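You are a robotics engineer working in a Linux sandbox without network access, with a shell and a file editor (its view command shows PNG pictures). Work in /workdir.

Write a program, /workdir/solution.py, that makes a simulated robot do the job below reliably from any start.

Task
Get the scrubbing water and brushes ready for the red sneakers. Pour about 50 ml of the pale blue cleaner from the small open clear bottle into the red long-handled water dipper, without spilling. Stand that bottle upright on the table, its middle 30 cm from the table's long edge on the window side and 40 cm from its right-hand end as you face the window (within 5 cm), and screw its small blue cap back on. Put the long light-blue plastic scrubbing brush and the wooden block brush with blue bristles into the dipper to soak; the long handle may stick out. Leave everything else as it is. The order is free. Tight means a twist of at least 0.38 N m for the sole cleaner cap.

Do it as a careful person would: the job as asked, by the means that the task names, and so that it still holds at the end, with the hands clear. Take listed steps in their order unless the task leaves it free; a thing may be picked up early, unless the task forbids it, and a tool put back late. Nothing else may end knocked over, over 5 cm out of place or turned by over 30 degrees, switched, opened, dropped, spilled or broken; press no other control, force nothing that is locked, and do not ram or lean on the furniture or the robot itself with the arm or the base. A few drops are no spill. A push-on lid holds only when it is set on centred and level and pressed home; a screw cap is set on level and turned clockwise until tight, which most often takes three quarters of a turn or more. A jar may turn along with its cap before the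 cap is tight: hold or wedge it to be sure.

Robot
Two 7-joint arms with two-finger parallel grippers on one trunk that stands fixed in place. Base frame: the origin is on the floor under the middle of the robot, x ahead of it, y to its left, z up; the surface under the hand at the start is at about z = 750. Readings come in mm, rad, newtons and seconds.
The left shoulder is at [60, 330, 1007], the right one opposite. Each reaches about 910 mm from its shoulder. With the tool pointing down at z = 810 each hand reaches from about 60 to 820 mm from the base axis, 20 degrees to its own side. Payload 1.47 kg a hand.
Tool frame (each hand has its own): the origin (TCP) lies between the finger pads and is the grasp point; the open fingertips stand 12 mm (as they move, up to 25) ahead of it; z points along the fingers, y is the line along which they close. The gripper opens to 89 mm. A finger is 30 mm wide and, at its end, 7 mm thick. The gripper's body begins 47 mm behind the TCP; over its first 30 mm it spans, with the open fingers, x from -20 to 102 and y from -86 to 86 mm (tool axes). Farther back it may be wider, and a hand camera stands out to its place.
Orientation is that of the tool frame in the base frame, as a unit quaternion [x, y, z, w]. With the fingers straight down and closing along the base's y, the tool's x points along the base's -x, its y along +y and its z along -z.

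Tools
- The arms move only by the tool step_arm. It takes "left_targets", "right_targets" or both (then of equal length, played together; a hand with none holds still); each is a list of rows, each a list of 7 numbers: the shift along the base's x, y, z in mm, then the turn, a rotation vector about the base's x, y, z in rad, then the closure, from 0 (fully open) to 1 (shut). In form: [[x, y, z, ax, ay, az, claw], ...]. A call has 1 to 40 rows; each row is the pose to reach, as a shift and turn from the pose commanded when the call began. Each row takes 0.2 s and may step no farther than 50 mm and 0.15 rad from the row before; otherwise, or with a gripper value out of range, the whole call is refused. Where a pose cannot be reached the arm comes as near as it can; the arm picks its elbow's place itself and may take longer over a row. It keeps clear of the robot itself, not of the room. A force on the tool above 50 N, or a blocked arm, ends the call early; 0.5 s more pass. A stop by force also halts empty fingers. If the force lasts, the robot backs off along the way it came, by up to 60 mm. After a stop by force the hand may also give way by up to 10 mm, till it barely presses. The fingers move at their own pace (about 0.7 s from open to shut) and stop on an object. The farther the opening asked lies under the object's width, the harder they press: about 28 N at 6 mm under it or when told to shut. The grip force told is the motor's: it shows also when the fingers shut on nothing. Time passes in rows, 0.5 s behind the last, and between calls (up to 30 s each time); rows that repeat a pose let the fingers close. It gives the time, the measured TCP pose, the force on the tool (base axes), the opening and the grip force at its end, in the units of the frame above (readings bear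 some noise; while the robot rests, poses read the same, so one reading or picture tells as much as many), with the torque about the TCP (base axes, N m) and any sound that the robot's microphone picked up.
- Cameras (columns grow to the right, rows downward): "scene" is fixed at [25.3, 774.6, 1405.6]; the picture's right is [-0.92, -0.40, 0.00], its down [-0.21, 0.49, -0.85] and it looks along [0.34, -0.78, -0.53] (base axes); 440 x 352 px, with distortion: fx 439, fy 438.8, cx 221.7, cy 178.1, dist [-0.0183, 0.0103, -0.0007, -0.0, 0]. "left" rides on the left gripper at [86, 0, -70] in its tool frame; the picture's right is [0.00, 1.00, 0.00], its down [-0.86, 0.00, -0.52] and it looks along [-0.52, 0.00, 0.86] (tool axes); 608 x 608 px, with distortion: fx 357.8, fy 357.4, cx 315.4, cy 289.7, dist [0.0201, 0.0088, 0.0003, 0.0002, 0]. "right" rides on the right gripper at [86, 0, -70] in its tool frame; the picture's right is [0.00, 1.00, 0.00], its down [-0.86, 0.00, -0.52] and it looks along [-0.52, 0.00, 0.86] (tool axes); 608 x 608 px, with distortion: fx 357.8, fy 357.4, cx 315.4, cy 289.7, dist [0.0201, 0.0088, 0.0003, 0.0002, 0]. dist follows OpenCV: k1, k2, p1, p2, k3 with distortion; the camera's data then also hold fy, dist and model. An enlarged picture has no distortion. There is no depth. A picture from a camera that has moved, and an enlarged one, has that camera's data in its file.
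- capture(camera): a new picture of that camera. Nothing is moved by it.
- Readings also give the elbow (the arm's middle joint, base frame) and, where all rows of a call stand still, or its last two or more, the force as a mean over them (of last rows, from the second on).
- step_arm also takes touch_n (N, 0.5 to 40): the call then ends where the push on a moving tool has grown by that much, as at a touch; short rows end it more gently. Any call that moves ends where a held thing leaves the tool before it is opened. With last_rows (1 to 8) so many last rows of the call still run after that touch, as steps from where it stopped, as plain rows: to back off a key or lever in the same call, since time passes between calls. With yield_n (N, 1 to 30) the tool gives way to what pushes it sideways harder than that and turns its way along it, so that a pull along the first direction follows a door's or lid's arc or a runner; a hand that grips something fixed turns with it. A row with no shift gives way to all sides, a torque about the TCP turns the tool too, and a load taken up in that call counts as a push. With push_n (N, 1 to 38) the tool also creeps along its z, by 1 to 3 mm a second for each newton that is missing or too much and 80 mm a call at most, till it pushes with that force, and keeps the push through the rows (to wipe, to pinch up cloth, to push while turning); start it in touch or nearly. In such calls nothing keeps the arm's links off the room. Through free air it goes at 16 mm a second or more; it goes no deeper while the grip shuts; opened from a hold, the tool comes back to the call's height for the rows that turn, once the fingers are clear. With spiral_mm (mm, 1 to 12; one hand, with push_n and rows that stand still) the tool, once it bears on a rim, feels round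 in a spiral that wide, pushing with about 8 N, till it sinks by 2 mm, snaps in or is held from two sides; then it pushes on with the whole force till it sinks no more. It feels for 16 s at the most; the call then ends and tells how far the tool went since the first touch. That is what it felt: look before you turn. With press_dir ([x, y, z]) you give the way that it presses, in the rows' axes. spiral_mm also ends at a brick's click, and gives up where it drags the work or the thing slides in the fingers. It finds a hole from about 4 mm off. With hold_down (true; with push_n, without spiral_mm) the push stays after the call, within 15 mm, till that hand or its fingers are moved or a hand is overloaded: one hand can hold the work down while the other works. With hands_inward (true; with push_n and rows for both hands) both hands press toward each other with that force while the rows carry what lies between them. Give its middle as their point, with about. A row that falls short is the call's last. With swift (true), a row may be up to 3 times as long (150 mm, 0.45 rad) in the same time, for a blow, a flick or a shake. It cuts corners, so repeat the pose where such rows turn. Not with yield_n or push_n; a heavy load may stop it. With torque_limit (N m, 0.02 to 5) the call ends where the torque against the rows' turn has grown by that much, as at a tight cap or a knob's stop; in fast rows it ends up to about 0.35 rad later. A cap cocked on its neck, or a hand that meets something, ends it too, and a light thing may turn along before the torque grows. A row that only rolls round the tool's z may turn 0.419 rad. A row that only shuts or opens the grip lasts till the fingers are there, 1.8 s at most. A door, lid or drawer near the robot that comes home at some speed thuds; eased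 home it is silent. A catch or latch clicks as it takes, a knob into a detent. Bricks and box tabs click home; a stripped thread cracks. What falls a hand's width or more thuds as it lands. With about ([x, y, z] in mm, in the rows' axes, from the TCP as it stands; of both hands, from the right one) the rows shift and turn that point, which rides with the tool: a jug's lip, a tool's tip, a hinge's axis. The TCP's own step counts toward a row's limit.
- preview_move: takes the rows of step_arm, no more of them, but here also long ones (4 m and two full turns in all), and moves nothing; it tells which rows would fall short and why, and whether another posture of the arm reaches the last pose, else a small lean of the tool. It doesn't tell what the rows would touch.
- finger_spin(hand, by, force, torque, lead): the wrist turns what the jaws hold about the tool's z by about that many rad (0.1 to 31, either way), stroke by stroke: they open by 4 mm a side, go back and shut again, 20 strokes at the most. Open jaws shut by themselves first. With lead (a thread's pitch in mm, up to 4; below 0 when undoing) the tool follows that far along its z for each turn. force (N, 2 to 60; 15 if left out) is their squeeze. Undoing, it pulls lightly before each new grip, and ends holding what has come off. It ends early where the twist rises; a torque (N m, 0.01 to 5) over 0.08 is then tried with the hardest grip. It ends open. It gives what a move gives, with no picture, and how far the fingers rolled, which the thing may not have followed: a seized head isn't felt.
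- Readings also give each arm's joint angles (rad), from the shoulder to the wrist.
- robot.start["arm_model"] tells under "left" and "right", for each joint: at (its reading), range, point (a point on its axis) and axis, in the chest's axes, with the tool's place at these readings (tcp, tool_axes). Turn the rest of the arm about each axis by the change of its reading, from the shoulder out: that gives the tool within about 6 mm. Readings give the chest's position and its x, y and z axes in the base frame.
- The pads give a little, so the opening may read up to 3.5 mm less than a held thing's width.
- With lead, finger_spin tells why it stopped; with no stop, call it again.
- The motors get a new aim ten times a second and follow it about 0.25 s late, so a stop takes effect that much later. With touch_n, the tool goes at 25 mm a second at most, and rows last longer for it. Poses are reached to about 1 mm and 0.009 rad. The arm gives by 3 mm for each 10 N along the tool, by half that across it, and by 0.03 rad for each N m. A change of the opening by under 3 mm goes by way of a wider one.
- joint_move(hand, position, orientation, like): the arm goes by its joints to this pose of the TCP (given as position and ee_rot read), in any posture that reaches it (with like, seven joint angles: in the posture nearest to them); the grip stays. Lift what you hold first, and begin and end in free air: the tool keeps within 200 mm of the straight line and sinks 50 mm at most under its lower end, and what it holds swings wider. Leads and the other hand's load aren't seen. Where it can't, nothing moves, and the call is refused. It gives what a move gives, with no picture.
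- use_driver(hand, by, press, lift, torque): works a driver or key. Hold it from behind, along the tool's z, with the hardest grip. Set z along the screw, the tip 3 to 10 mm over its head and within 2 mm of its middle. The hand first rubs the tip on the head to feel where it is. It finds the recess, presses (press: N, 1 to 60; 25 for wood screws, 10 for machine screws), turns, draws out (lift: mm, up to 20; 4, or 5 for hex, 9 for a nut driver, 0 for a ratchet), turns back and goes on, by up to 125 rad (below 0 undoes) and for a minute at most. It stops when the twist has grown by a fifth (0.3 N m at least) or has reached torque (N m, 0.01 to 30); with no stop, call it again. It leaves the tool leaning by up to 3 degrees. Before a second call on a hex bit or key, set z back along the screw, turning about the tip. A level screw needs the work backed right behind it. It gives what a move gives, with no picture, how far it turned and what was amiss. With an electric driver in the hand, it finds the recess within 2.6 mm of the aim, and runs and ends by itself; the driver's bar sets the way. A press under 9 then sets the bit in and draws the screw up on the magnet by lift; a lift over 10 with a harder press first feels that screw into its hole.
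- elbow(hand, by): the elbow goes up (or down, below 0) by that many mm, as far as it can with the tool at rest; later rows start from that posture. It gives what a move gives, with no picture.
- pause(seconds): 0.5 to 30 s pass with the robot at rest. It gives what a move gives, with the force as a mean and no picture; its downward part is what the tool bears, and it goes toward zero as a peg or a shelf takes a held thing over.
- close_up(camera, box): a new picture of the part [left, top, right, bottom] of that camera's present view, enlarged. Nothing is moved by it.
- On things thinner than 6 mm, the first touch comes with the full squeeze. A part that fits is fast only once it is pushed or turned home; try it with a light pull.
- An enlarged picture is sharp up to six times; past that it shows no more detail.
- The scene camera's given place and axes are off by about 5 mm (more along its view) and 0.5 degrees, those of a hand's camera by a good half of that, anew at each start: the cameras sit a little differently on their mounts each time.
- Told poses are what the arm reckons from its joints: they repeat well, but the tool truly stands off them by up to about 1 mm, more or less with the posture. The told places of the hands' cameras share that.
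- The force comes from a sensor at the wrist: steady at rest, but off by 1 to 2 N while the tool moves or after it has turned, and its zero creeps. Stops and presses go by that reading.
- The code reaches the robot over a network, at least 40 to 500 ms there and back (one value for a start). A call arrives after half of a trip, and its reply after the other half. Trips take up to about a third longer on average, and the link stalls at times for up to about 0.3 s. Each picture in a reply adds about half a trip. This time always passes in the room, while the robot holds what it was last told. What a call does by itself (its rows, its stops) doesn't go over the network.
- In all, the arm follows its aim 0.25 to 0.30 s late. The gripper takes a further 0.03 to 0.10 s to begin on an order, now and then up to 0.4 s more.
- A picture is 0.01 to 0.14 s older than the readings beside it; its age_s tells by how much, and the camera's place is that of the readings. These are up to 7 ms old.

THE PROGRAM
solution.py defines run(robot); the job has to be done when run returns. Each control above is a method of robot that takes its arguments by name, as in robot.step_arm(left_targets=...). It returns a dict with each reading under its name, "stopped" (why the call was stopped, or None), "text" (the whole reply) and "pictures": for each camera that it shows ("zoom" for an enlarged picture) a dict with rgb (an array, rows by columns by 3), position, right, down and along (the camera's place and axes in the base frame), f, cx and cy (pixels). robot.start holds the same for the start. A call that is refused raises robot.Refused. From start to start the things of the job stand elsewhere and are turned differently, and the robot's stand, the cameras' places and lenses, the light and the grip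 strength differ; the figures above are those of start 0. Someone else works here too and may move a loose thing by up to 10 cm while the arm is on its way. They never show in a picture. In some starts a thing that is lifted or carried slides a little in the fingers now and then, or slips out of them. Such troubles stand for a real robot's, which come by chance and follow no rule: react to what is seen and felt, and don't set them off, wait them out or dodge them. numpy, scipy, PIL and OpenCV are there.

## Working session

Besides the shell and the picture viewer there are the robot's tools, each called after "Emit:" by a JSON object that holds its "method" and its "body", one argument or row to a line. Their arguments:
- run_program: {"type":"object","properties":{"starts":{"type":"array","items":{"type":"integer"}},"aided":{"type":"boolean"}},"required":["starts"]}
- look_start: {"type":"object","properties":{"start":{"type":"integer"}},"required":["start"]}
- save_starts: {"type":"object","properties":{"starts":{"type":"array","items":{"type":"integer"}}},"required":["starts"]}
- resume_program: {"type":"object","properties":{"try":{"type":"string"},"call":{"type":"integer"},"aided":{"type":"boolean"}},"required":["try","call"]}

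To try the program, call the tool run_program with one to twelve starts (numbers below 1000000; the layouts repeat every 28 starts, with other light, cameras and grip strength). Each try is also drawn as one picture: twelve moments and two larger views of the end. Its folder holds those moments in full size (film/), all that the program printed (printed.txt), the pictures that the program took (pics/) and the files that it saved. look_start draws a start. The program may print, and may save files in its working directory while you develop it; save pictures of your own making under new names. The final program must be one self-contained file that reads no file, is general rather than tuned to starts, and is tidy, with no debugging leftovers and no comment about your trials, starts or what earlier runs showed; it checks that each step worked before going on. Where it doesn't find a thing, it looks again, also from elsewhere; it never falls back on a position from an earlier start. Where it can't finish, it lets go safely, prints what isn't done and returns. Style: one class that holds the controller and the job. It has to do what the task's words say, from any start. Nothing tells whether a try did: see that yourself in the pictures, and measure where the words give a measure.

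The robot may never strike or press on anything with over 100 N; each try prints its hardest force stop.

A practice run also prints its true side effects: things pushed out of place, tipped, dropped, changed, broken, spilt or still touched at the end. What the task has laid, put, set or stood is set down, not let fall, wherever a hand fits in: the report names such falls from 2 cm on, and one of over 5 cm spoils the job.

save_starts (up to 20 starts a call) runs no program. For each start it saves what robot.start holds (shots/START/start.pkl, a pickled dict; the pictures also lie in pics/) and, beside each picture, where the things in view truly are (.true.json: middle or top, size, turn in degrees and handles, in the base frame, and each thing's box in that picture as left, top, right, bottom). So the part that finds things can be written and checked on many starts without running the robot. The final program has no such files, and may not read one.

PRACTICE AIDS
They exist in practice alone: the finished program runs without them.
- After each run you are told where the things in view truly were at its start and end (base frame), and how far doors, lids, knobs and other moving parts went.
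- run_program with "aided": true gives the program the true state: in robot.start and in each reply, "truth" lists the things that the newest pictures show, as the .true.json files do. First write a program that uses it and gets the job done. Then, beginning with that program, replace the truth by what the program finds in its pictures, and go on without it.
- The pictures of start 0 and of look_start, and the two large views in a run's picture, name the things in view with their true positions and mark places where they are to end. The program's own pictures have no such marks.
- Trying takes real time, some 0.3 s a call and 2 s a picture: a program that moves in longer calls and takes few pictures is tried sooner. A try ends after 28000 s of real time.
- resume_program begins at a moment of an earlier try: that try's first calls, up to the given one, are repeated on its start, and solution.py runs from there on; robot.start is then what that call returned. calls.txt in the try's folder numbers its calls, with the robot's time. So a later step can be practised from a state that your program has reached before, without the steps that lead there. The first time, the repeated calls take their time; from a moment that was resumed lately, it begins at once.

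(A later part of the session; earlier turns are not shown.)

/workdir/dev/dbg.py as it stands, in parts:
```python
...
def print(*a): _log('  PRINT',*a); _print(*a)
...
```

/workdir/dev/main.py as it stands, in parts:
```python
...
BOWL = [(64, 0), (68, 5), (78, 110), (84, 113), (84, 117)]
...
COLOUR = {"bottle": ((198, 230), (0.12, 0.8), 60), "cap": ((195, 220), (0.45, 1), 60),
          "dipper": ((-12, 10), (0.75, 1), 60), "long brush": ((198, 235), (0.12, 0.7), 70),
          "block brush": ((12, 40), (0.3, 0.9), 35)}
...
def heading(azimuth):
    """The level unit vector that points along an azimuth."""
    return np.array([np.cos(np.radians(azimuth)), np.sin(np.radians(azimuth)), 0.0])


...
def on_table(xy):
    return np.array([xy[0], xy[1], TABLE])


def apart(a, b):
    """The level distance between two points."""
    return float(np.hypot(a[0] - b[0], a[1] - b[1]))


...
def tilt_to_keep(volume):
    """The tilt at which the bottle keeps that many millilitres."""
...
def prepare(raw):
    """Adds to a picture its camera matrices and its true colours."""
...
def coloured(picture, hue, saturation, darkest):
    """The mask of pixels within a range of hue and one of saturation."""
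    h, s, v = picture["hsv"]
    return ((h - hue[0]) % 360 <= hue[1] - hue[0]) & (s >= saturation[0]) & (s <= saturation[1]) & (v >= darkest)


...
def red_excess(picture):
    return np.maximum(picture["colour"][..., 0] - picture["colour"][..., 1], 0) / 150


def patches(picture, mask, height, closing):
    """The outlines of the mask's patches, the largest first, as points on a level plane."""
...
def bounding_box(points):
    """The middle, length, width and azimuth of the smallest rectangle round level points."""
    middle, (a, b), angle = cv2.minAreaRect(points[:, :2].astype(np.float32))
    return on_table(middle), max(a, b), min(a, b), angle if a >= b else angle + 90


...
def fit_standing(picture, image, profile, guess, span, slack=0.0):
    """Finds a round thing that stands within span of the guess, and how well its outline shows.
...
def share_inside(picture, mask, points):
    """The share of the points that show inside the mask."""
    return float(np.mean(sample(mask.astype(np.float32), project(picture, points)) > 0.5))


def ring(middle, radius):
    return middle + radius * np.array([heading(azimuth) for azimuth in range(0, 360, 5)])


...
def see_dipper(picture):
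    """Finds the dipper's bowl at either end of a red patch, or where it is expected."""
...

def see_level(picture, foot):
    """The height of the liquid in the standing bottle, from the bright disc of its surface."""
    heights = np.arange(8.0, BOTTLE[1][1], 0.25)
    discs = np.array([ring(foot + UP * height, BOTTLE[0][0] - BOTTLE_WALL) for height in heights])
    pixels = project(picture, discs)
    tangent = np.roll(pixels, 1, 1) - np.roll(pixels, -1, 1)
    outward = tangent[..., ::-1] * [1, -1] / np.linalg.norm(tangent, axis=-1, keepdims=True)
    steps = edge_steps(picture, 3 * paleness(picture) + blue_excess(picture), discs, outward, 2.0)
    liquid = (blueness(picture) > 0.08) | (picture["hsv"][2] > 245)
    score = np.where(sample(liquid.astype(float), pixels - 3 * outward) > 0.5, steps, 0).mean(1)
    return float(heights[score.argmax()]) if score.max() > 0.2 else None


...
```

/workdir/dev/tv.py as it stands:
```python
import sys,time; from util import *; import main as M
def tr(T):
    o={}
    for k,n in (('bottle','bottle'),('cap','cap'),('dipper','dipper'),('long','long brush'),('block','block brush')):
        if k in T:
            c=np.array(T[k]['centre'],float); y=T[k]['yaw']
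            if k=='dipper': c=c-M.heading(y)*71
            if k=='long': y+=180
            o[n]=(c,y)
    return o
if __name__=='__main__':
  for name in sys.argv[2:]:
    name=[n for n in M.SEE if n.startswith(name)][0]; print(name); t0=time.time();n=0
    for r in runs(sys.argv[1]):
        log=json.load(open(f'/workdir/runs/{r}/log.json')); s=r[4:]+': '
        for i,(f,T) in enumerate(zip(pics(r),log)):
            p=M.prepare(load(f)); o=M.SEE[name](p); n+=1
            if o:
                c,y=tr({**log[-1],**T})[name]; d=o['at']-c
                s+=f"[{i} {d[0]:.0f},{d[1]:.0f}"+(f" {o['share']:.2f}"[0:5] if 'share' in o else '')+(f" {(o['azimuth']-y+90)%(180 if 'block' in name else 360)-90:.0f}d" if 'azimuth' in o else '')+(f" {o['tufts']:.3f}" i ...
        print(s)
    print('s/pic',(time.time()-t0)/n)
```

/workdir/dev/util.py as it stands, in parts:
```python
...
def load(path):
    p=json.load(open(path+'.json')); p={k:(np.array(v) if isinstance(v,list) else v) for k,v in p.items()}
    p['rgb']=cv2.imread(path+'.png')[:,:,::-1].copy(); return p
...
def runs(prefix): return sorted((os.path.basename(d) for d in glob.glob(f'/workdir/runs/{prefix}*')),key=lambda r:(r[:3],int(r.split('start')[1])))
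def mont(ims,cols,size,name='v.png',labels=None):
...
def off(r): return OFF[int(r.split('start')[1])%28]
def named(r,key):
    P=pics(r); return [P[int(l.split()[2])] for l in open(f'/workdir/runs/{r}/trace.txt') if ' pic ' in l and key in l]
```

View /workdir/dev/v.png

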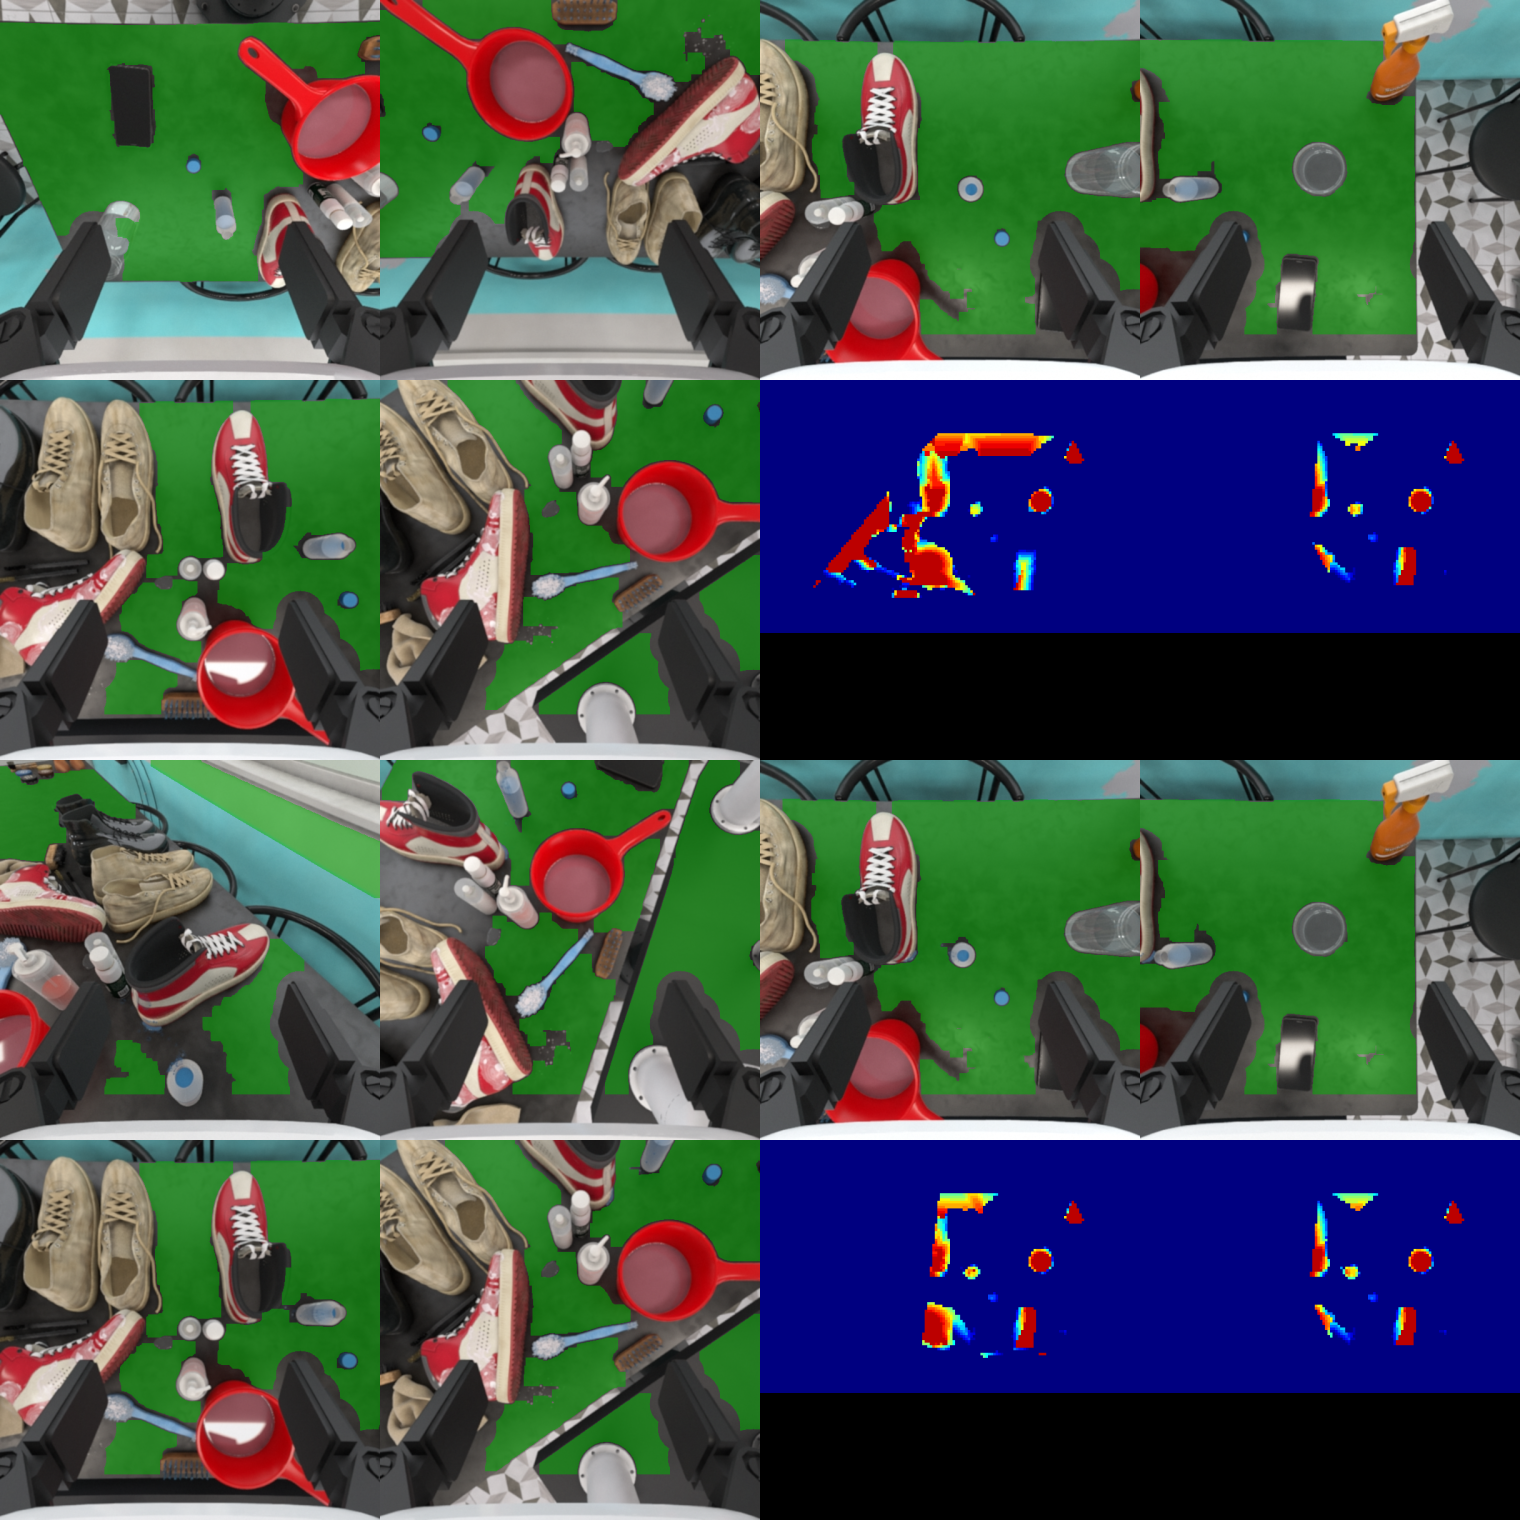

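```bash
cd /workdir/dev; cat fake.py | head -60; cat > c2.py <<'E'
from util import *
import main as M
r='024_start105'
P=named(r,'look_into_dipper'); ims=[];L=[]
for p in P:
    q=M.prepare(load(p)); q['expected']={'dipper':np.array([361.,61,750])}
    f=M.fit_standing(q,M.red_excess(q),M.BOWL,q['expected']['dipper'],60)
    mask=M.coloured(q,*M.COLOUR['dipper'])
    print(p[-9:],M.see_dipper(q),f,M.share_inside(q,mask,M.ring(f['at']+M.UP*110,76)))
    ims+=[q['rgb'],mask*255]
mont(ims[:8],4,380)
E
python c2.py
```

```text
# kinematic stand-in for the robot: perfect moves, truth for vision; tests planning only
import sys,time; from util import *; import main as M
from scipy.spatial.transform import Rotation as Rot
np.set_printoptions(precision=1,suppress=True)
class Fake:
    class Refused(Exception): pass
    def __init__(s,k): s.start=start(k); s.s=dict(s.start,stopped=None); s.arms={h:M.read_arm(s.start,h) for h in('left','right')}; s.w=44
    def set(s,h,p,R,q=None):
        q,e=M.arm_reach(s.arms[h],p[None],R[None],np.array([s.s[h+'_joint angles'] if q is None else q]),8)
        if e[0]>0.01: print('   MISS',h,p,q)
        s.s={**s.s,h+'_position':p,h+'_ee_rot':Rot.from_matrix(R).as_quat(),h+'_joint angles':q[0]}
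    def joint_move(s,hand,position,orientation,like): s.set(hand,np.array(position),Rot.from_quat(orientation).as_matrix(),like); return s.s
    def step_arm(s,**k):
        h='left' if 'left_targets' in k else 'right'; p=np.array(s.s[h+'_position']); R=Rot.from_quat(s.s[h+'_ee_rot']).as_matrix(); rows=k[h+'_targets']; assert len(rows)<=40
        if 'touch_n' in k: rows=rows[:-4]
        for r in rows: s.set(h,p+r[:3],Rot.from_rotvec(r[3:6]).as_matrix()@R); s.s[h+'_width']=max(88.7*(1-r[6]),s.w)
        return dict(s.s,stopped='asked' if 'touch_n' in k or 'torque_limit' in k else None)
    def preview_move(s,**k): return {'text':'every row is in reach'}
from tv import tr
for r in runs(sys.argv[1]):
    k=int(r.split('start')[1]); F=Fake(k%28); J=M.Job(F); L=pics(r)
    if r<'013': L=[f'/workdir/shots/{k}/pics/000_{h}' for h in M.LOOKOUTS]+L
    F.capture=lambda camera:{'pictures':{camera:load(L.pop(0) if len(L)>1 else L[0])}}
    J.survey(['bottle']); print(r,J.things['bottle']['at'][:2],J.goal[:2]); J.look=lambda h:None
    J.things.setdefault('block brush',{'at':M.on_table(off(r)+[295,120]),'azimuth':90})
    ch=J.choose; rr=M.rate_routes; last=[]
    def rate(*a): o=rr(*a); last[:]=[np.sort(o[0])[:2]]; return o
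    M.rate_routes=rate
    def choose(h,o,route,*a,**kw):
        c=ch(h,o,route,*a,**kw); n=route.__qualname__.split('.')[1]
        if len(o)>3 and any(w in n for w in sys.argv[2:] or ['']): print('  ',n,np.array(c),last[0],np.array(J.state[h+'_joint angles']))
        return c
    def still(n,p): J.things[n].setdefault('foot',J.things[n]['at']); return True
    J.choose=choose; J.still_there=still; J.check_seat=lambda h:0; V=[100,100,50]; J.measure=lambda p:V.pop(0); tk=J.take
    def take(h,n,w,p): F.w=sum(w)/2; tk(h,n,w,p)
    C=[0,1]; M.shows_capped=lambda *a:C.pop(0)
    J.take=take; J.seat_cap=lambda *a:setattr(J,'cap_turn',200); J.reach_down=lambda h,g:J.move(h,g)
    J.pour_cleaner(); J.close_bottle(); J.lay_block_brush('left'); J.lay_long_brush('left')
    M.rate_routes=rr
/178_left {'at': array([360.81648151,  65.9605096 , 750.        ]), 'foot': array([360.81648151,  65.9605096 , 750.        ]), 'share': 0.9583333333333334} {'at': array([360.81648151,  65.9605096 , 750.        ]), 'foot': array([360.81648151,  65.9605096 , 750.        ]), 'share': 0.9583333333333334} 1.0
/215_left {'at': array([361.14512979,  66.07477759, 750.        ]), 'foot': array([361.14512979,  66.07477759, 750.        ]), 'share': 0.9583333333333334} {'at': array([361.14512979,  66.07477759, 750.        ]), 'foot': array([361.14512979,  66.07477759, 750.        ]), 'share': 0.9583333333333334} 1.0
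/253_left {'at': array([360.94161369,  65.90751636, 750.        ]), 'foot': array([360.94161369,  65.90751636, 750.        ]), 'share': 0.9583333333333334} {'at': array([360.94161369,  65.90751636, 750.        ]), 'foot': array([360.94161369,  65.90751636, 750.        ]), 'share': 0.9583333333333334} 1.0
/275_left {'at': array([361.88205023,  66.3620085 , 750.        ]), 'foot': array([361.88205023,  66.3620085 , 750.        ]), 'share': 0.9444444444444444} {'at': array([361.88205023,  66.3620085 , 750.        ]), 'foot': array([361.88205023,  66.3620085 , 750.        ]), 'share': 0.9444444444444444} 1.0
/276_left {'at': array([361.86812272,  66.52965713, 750.        ]), 'foot': array([361.86812272,  66.52965713, 750.        ]), 'share': 0.9444444444444444} {'at': array([361.86812272,  66.52965713, 750.        ]), 'foot': array([361.86812272,  66.52965713, 750.        ]), 'share': 0.9444444444444444} 1.0
/311_left {'at': array([362.04193372,  66.4531689 , 750.        ]), 'foot': array([362.04193372,  66.4531689 , 750.        ]), 'share': 0.9444444444444444} {'at': array([362.04193372,  66.4531689 , 750.        ]), 'foot': array([362.04193372,  66.4531689 , 750.        ]), 'share': 0.9444444444444444} 1.0
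/333_left {'at': array([362.08306658,  66.33965986, 750.        ]), 'foot': array([362.08306658,  66.33965986, 750.        ]), 'share': 0.9027777777777778} {'at': array([362.08306658,  66.33965986, 750.        ]), 'foot': array([362.08306658,  66.33965986, 750.        ]), 'share': 0.9027777777777778} 0.9583333333333334
```

View /workdir/dev/v.png

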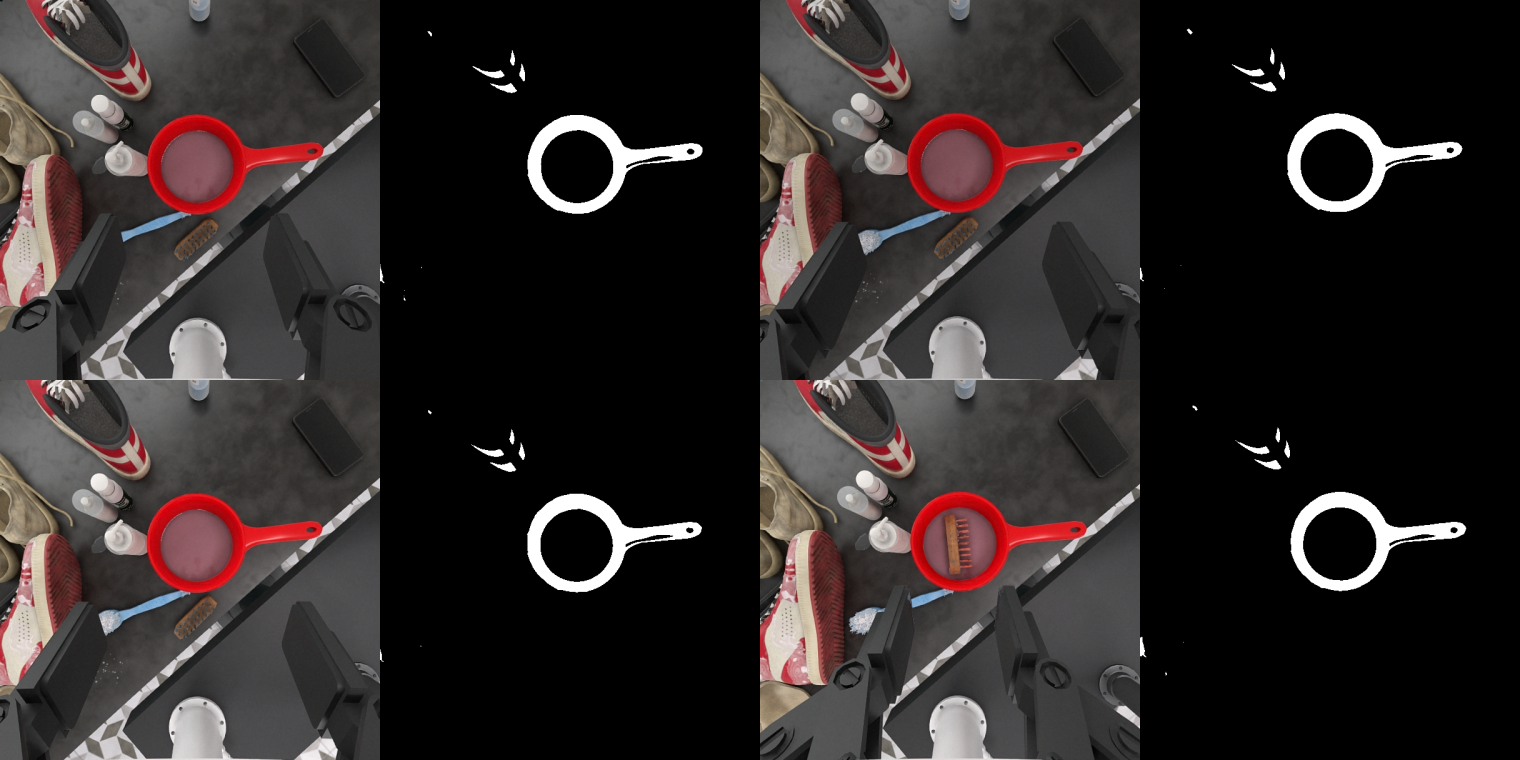

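```bash
cd /workdir/dev; grep -B4 "Mishap" ../runs/024_start105/trace.txt | cut -c1-200; cat > c2.py <<'E'
from util import *
import main as M
import sys
ims=[];L=[]
for r in runs('024')+runs('019'):
  for p in named(r,'bring_to_dipper'):
    q=M.prepare(load(p)); q['expected']={'dipper':M.on_table(off(r)+[410,15])}
    f=M.fit_standing(q,M.red_excess(q),M.BOWL,q['expected']['dipper'],60)
    mask=M.coloured(q,*M.COLOUR['dipper'])
    s=M.see_dipper(q)
    print(r,p[-9:],s and np.round(s['at']-q['expected']['dipper']),np.round(f['at']-q['expected']['dipper']),round(f['share'],2),round(M.share_inside(q,mask,M.ring(f['at']+M.UP*110,76)),2))
    if r=='024_start105': ims+=[q['rgb'],mask*255]
mont(ims[:8],4,380)
E
python c2.py
```

```text
159 preview every row is in reach
160 256.9 bring_to_dipper/choose/move l [323.4, 97.9, 1010.1] F [0.5, 0.7, -1.1] T [-0.1, 0.07, -0.02] w 34.1 27.9 q [1.1, -0.5, -0.3, 2.4, -0.2, 1.2, 0.2]  
     choose [-41.3] (0.2s)
161 pic 43 left lay_block_brush/bring_to_dipper/look
  PRINT Mishap: the dipper is not where it was.
--
192 preview every row is in reach
193 316.6 bring_to_dipper/choose/move l [323.6, 99.0, 1009.4] F [0.2, 0.5, -0.8] T [-0.06, 0.04, -0.01] w 34.1 27.1 q [1.1, -0.5, -0.3, 2.4, -0.2, 1.2, 0.2]  
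     choose [-41.2] (0.1s)
194 pic 53 left lay_block_brush/bring_to_dipper/look
  PRINT Mishap: the dipper is not where it was.
--
248 preview every row is in reach
249 410.1 bring_to_dipper/choose/move l [321.3, 95.0, 1010.7] F [-0.4, 0.4, -0.4] T [-0.06, -0.03, -0.01] w 22.1 27.9 q [1.1, -0.5, -0.3, 2.4, -0.2, 1.2, 0.3]  
     choose [325.1] (0.2s)
250 pic 68 left lay_long_brush/bring_to_dipper/look
  PRINT Mishap: the dipper is not where it was.
024_start100 /162_left [1. 3. 0.] [1. 3. 0.] 0.57 0.81
024_start100 /185_left [0. 4. 0.] [0. 4. 0.] 0.62 0.68
024_start101 /166_left [-2. -2.  0.] [-2. -2.  0.] 0.65 0.81
024_start101 /189_left [-4. -1.  0.] [-4. -1.  0.] 0.64 0.69
024_start102 /162_left [-4.  5.  0.] [-4.  5.  0.] 0.74 0.89
024_start102 /185_left [-4.  5.  0.] [-4.  5.  0.] 0.67 0.67
024_start103 /205_left [3. 3. 0.] [3. 3. 0.] 0.61 0.89
024_start103 /228_left [3. 5. 0.] [3. 5. 0.] 0.57 0.68
024_start104 /157_left [-2.  2.  0.] [-2.  2.  0.] 0.53 0.81
024_start104 /181_left [-2.  2.  0.] [-2.  2.  0.] 0.56 0.68
024_start105 /192_left None [4. 4. 0.] 0.38 0.81
024_start105 /229_left None [4. 4. 0.] 0.4 0.81
024_start105 /267_left [4. 4. 0.] [4. 4. 0.] 0.46 0.89
024_start105 /290_left None [4. 6. 0.] 0.44 0.67
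024_start105 /325_left [4. 6. 0.] [4. 6. 0.] 0.47 0.69
024_start106 /159_left [-0. -2.  0.] [-0. -2.  0.] 0.62 0.89
024_start106 /183_left [ 1. -1.  0.] [ 1. -1.  0.] 0.57 0.53
024_start107 /162_left [ 1. -2.  0.] [ 1. -2.  0.] 0.74 0.89
024_start107 /186_left [ 2. -0.  0.] [ 2. -0.  0.] 0.58 0.61
024_start108 /170_left [-1. -1.  0.] [-1. -1.  0.] 0.56 0.81
024_start108 /193_left [-1. -1.  0.] [-1. -1.  0.] 0.62 0.68
024_start109 /160_left [-2. -0.  0.] [-2. -0.  0.] 0.72 0.89
024_start109 /184_left [-3.  0.  0.] [-1.  2.  0.] 0.57 0.5
024_start110 /164_left [-4.  2.  0.] [-4.  2.  0.] 0.74 0.88
024_start110 /187_left [-5.  1.  0.] [-5.  1.  0.] 0.67 0.68
024_start111 /163_left [-3.  4.  0.] [-3.  4.  0.] 0.58 0.88
024_start111 /186_left [-3.  4.  0.] [-3.  4.  0.] 0.57 0.69
019_start10 /157_left [-3. -2.  0.] [-3. -2.  0.] 0.68 0.82
019_start10 /180_left [-3. -2.  0.] [-3. -2.  0.] 0.64 0.68
019_start16 /156_left [-3. -0.  0.] [-3. -0.  0.] 0.74 0.88
019_start16 /179_left [-2.  2.  0.] [-3.  2.  0.] 0.49 0.67
019_start26 /149_left [-0.  3.  0.] [-0.  3.  0.] 0.74 0.89
019_start26 /173_left [0. 4. 0.] [0. 4. 0.] 0.65 0.69
019_start27 /156_left [-3. -1.  0.] [-3. -1.  0.] 0.75 0.88
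019_start27 /180_left [-2. -1.  0.] [-2. -1.  0.] 0.67 0.69
019_start28 /165_left [-1.  8.  0.] [-1.  8.  0.] 0.51 0.82
019_start28 /189_left [-2.  9.  0.] [-2.  9.  0.] 0.54 0.67
019_start29 /156_left [-0.  2.  0.] [-0.  2.  0.] 0.54 0.81
019_start29 /179_left [-0.  3.  0.] [-0.  3.  0.] 0.51 0.68
019_start30 /164_left [1. 3. 0.] [1. 3. 0.] 0.61 0.82
019_start30 /188_left [-0.  6.  0.] [-0.  6.  0.] 0.58 0.69
019_start31 /158_left [-5.  5.  0.] [-5.  5.  0.] 0.67 0.82
019_start31 /181_left [-5.  5.  0.] [-5.  5.  0.] 0.64 0.69
019_start32 /156_left [-3.  5.  0.] [-3.  5.  0.] 0.56 0.89
019_start32 /179_left [-3.  6.  0.] [-3.  6.  0.] 0.56 0.67
019_start527 /153_left [-0.  2.  0.] [-0.  2.  0.] 0.65 0.89
019_start527 /177_left [0. 3. 0.] [0. 3. 0.] 0.64 0.69
019_start553 /157_left [2. 1. 0.] [2. 1. 0.] 0.6 0.81
019_start553 /180_left [1. 2. 0.] [1. 2. 0.] 0.6 0.69
019_start559 /155_left [0. 3. 0.] [0. 3. 0.] 0.57 0.81
019_start559 /178_left [-0.  3.  0.] [-0.  3.  0.] 0.6 0.69
```

View /workdir/dev/v.png

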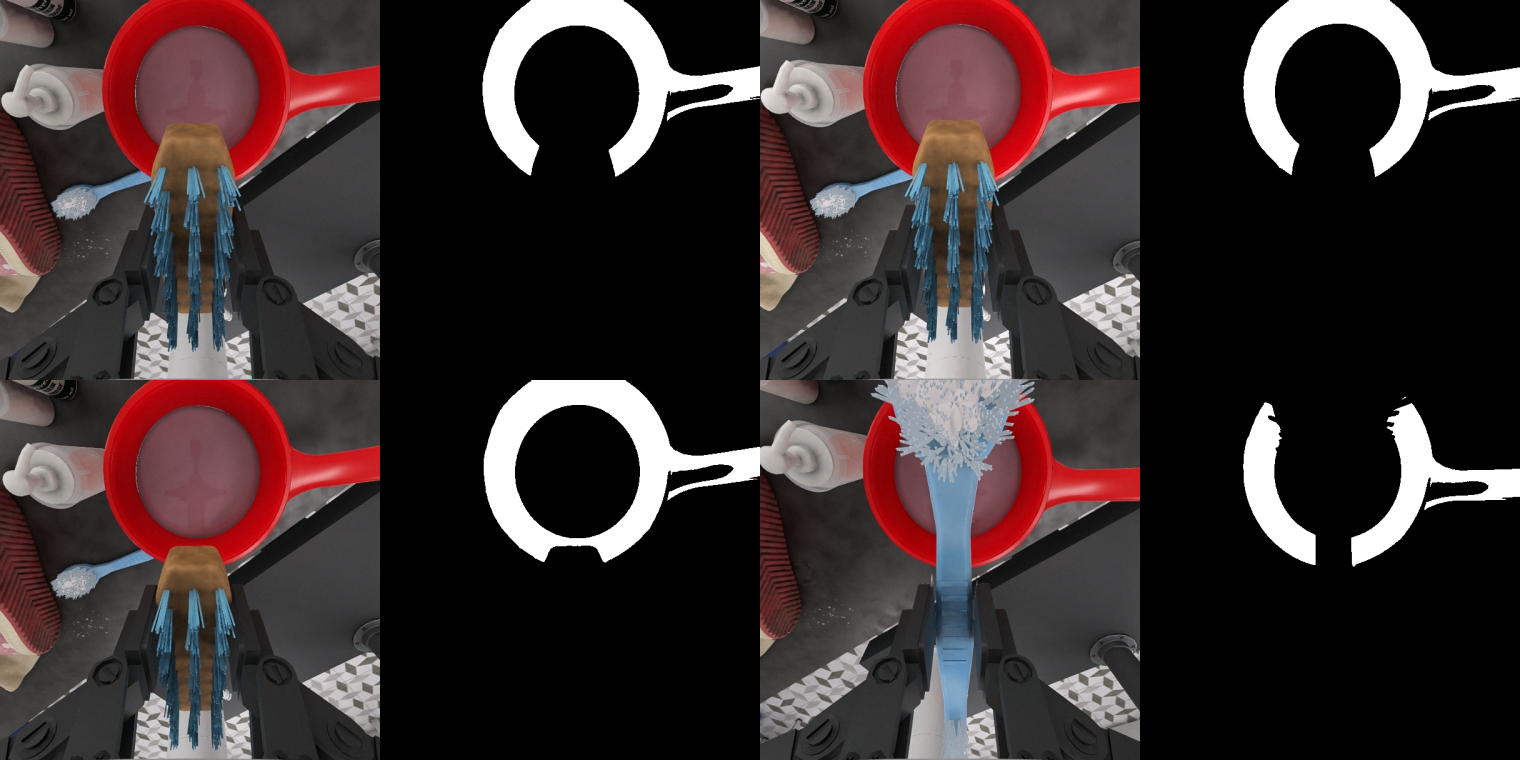

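```bash
cd /workdir/dev; cat > c3.py <<'E'
from util import *
import main as M
import sys
from multiprocessing import Pool
def one(a):
    r,p,key=a
    q=M.prepare(load(p)); true=M.on_table(off(r)+[409,17]); q['expected']={'dipper':true}
    mask=M.coloured(q,*M.COLOUR['dipper'])
    guesses=[true]
    for patch in M.patches(q, mask, M.BOWL[-1][1], 7)[:3]:
        middle, length, width, azimuth = M.bounding_box(patch)
        if width > 40 and 120 < length < 450:
            guesses += [middle + M.heading(azimuth) * end * max(length / 2 - 84, 0) for end in (-1, 1)]
    guesses+=[true+[0,250,0],true+[250,-40,0],true+[90,0,0],true+[0,-90,0]]
    out=[]
    for i,g in enumerate(guesses):
        for slack in (0,7):
            f=M.fit_standing(q,M.red_excess(q),M.BOWL,g,60,slack)
            out.append((key,slack,i==0,M.apart(f['at'],true),f['share'],M.share_inside(q,mask,M.ring(f['at']+M.UP*110,76)),f['foot'][2]-750))
    return out
J=[(r,p,key) for r in runs('024')+runs('019') for key in ('bring_to_dipper','look_into_dipper','pour/look','survey') for p in named(r,key)]
O=sum(Pool(4).map(one,J),[])
np.set_printoptions(precision=2,suppress=True)
for key in ('bring_to_dipper','look_into_dipper','pour/look','survey'):
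  for slack in (0,7):
    A=np.array([o[3:] for o in O if o[0]==key and o[1]==slack and o[2] and o[3]<15]); B=np.array([o[3:] for o in O if o[0]==key and o[1]==slack and o[3]>15])
    print(key,slack,len(A),'true min',A.min(0),'med',np.median(A,0),'max',A.max(0)); print('    false top',B[np.argsort(-B[:,1])[:3],:3].tolist() and B[np.argsort(-B[:,1])[:3],:3].ravel())
E
nproc; time python c3.py
```

```text
2
bring_to_dipper 0 51 true min [0.06 0.38 0.5  0.  ] med [3.5  0.6  0.81 0.  ] max [7.44 0.75 0.89 0.  ]
    false top [152.2    0.25   0.25 151.53   0.22   0.21 119.14   0.21   0.26]
bring_to_dipper 7 51 true min [ 0.33  0.54  0.5  -3.97] med [3.37 0.65 0.79 4.95] max [6.53 0.76 0.89 7.  ]
    false top [153.87   0.22   0.24 119.92   0.22   0.26 117.78   0.22   0.22]
look_into_dipper 0 100 true min [0.53 0.89 0.94 0.  ] med [3.11 0.96 1.   0.  ] max [7.53 0.96 1.   0.  ]
    false top [149.2    0.32   0.35 150.62   0.32   0.31 153.15   0.32   0.31]
look_into_dipper 7 100 true min [ 0.38  0.89  0.94 -3.03] med [3.11 0.96 1.   3.98] max [7.13 0.96 1.   7.  ]
    false top [153.94   0.32   0.32 151.27   0.32   0.29 153.12   0.31   0.26]
pour/look 0 50 true min [1.27 0.89 0.64 0.  ] med [5.3  0.96 0.71 0.  ] max [11.03  0.97  0.93  0.  ]
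    false top [278.81   0.22   0.19 278.74   0.22   0.19 276.74   0.22   0.19]
pour/look 7 50 true min [ 0.98  0.9   0.67 -4.22] med [4.13 0.96 0.94 4.  ] max [8.8  0.97 1.   7.  ]
    false top [277.69   0.24   0.21 278.55   0.24   0.21 273.12   0.22   0.22]
survey 0 161 true min [0.4  0.17 0.   0.  ] med [4.28 0.9  0.69 0.  ] max [12.96  1.    1.    0.  ]
    false top [170.73   0.33   0.14 153.52   0.31   0.29 158.35   0.31   0.33]
survey 7 160 true min [ 0.52  0.12  0.   -7.  ] med [3.9  0.9  0.75 2.35] max [15.  1.  1.  7.]
    false top [173.86   0.32   0.14 155.88   0.31   0.31 152.32   0.29   0.31]
real	2m12.009s
user	4m10.105s
sys	0m1.540s
```

```bash
cd /workdir/dev; cat ed.py; cat > c4.py <<'E'
from util import *
import re,ast
for r in runs('017')+runs('018')+runs('019')+runs('024'):
    S=[];Lv=[]
    for l in open(f'/workdir/runs/{r}/trace.txt'):
        if "see_slide ('bottle'" in l: S.append(ast.literal_eval(l[l.index('('):l.rindex(' (')])[1])
        if 'see_level' in l and 'None' not in l: Lv.append(float(l.split()[1])); S.append(None)
    print(r[4:].ljust(9),Lv,' '.join('|' if s is None else '%.1f'%s[4] for s in S))
E
python c4.py; python -c "
import main as M
for v in (42,46,50,54,58): print(v,M.tilt_to_keep(v))"
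```

```text
def sub(f,*pairs):
    s=open('/workdir/dev/src/'+f).read()
    for a,b in zip(pairs[::2],pairs[1::2]):
        assert s.count(a)==1,(s.count(a),a); s=s.replace(a,b)
    open('/workdir/dev/src/'+f,'w').write(s)
def block(f,a,b,new):
    s=open('/workdir/dev/src/'+f).read(); i=s.index(a); j=s.index(b,i+1) if b else len(s)
    open('/workdir/dev/src/'+f,'w').write(s[:i]+new+s[j:])
start17   [] 
start10   [72.25, 72.25, 37.75] | | -0.6 -0.3 -0.6 -0.7 -0.7 -0.6 -1.3 -1.0 |
start16   [72.75, 72.75, 36.75] | | -0.1 -0.2 0.1 -0.4 -0.2 -1.9 -1.9 -1.9 |
start26   [72.25, 72.25, 36.75] | | -0.7 -0.7 -0.8 -0.9 -1.0 -0.7 -0.7 -0.8 |
start27   [73.25, 73.25, 38.25] | | -0.5 -0.7 -0.0 -0.5 -0.7 -0.7 -0.8 -0.8 |
start28   [73.25, 73.25, 37.25] | | -0.2 -0.1 0.1 -0.3 -0.3 -0.1 -0.1 0.3 |
start29   [73.75, 73.75, 38.0] | | -0.4 -0.5 -0.3 -0.4 -0.5 -0.1 -0.2 0.1 |
start30   [71.75, 71.75, 36.75] | | -0.5 -0.6 -0.6 -0.7 -0.8 -0.6 -0.5 -0.5 |
start31   [73.75, 73.75, 36.5] | | -0.7 -0.8 -0.7 -0.9 -0.8 -0.2 -0.7 -0.4 |
start32   [73.5, 73.5, 39.0] | | -0.4 -0.3 -0.2 -0.6 -0.4 -0.1 -0.1 -0.2 |
start527  [73.0, 73.0, 38.0] | | -0.8 -0.7 -0.7 -0.6 -0.3 -0.7 -0.6 -0.6 |
start553  [72.0, 72.0, 37.0] | | -0.4 -0.6 -0.4 -0.5 -0.9 -0.4 -0.3 -0.3 |
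start559  [73.25, 73.25, 37.25] | | -0.8 -0.8 -0.5 -0.9 -1.0 -0.3 -0.5 -0.7 |
start100  [72.5, 72.5, 37.5] | | -0.2 -0.2 -0.0 -0.6 -0.7 0.1 -0.4 -0.1 |
start101  [73.5, 73.5, 38.0] | | -0.0 -0.2 0.2 -0.2 -0.3 0.3 -0.1 0.1 |
start102  [73.0, 73.0, 36.25] | | -0.1 0.1 0.2 -0.4 -0.5 0.3 0.1 0.2 |
start103  [73.25, 73.25, 72.75, 37.75] | | -0.1 | -0.4 -0.5 -0.3 -0.5 -0.6 -0.1 -0.2 -0.5 |
start104  [72.5, 72.5, 38.25] | | -0.4 -0.4 -0.5 -0.6 -0.7 -0.3 -0.3 -0.3 |
start105  [73.5, 73.5, 42.25, 30.5] | | -0.4 -1.6 -1.6 -1.5 -1.5 -1.0 -1.5 -1.5 | -0.2 -0.3 -1.2 -1.2 -1.3 2.0 1.9 1.9 |
start106  [72.75, 72.75, 36.5] | | -0.2 0.1 -0.3 -0.4 -0.6 -3.1 -3.2 -3.2 |
start107  [73.5, 73.5, 37.25] | | -0.4 -0.6 -0.7 -0.6 -0.5 -1.7 -1.9 -1.9 |
start108  [73.0, 73.0, 37.0] | | -0.3 -0.4 -0.4 -0.5 -0.5 -0.3 -0.4 -0.1 |
start109  [74.0, 74.0, 38.25] | | -0.3 -0.6 -0.1 -0.6 -0.8 -0.5 -0.0 -0.2 |
start110  [73.0, 73.0, 39.25] | | -0.2 -0.4 -0.3 -0.5 -0.7 0.0 -0.4 -0.3 |
start111  [73.25, 73.25, 38.25] | | -0.6 -0.3 -0.4 -0.7 -0.5 -0.0 -0.4 -0.5 |
42 88.92519356124201
46 88.059829069254
50 87.20709730386176
54 86.36362311024487
58 85.52676710854088
```

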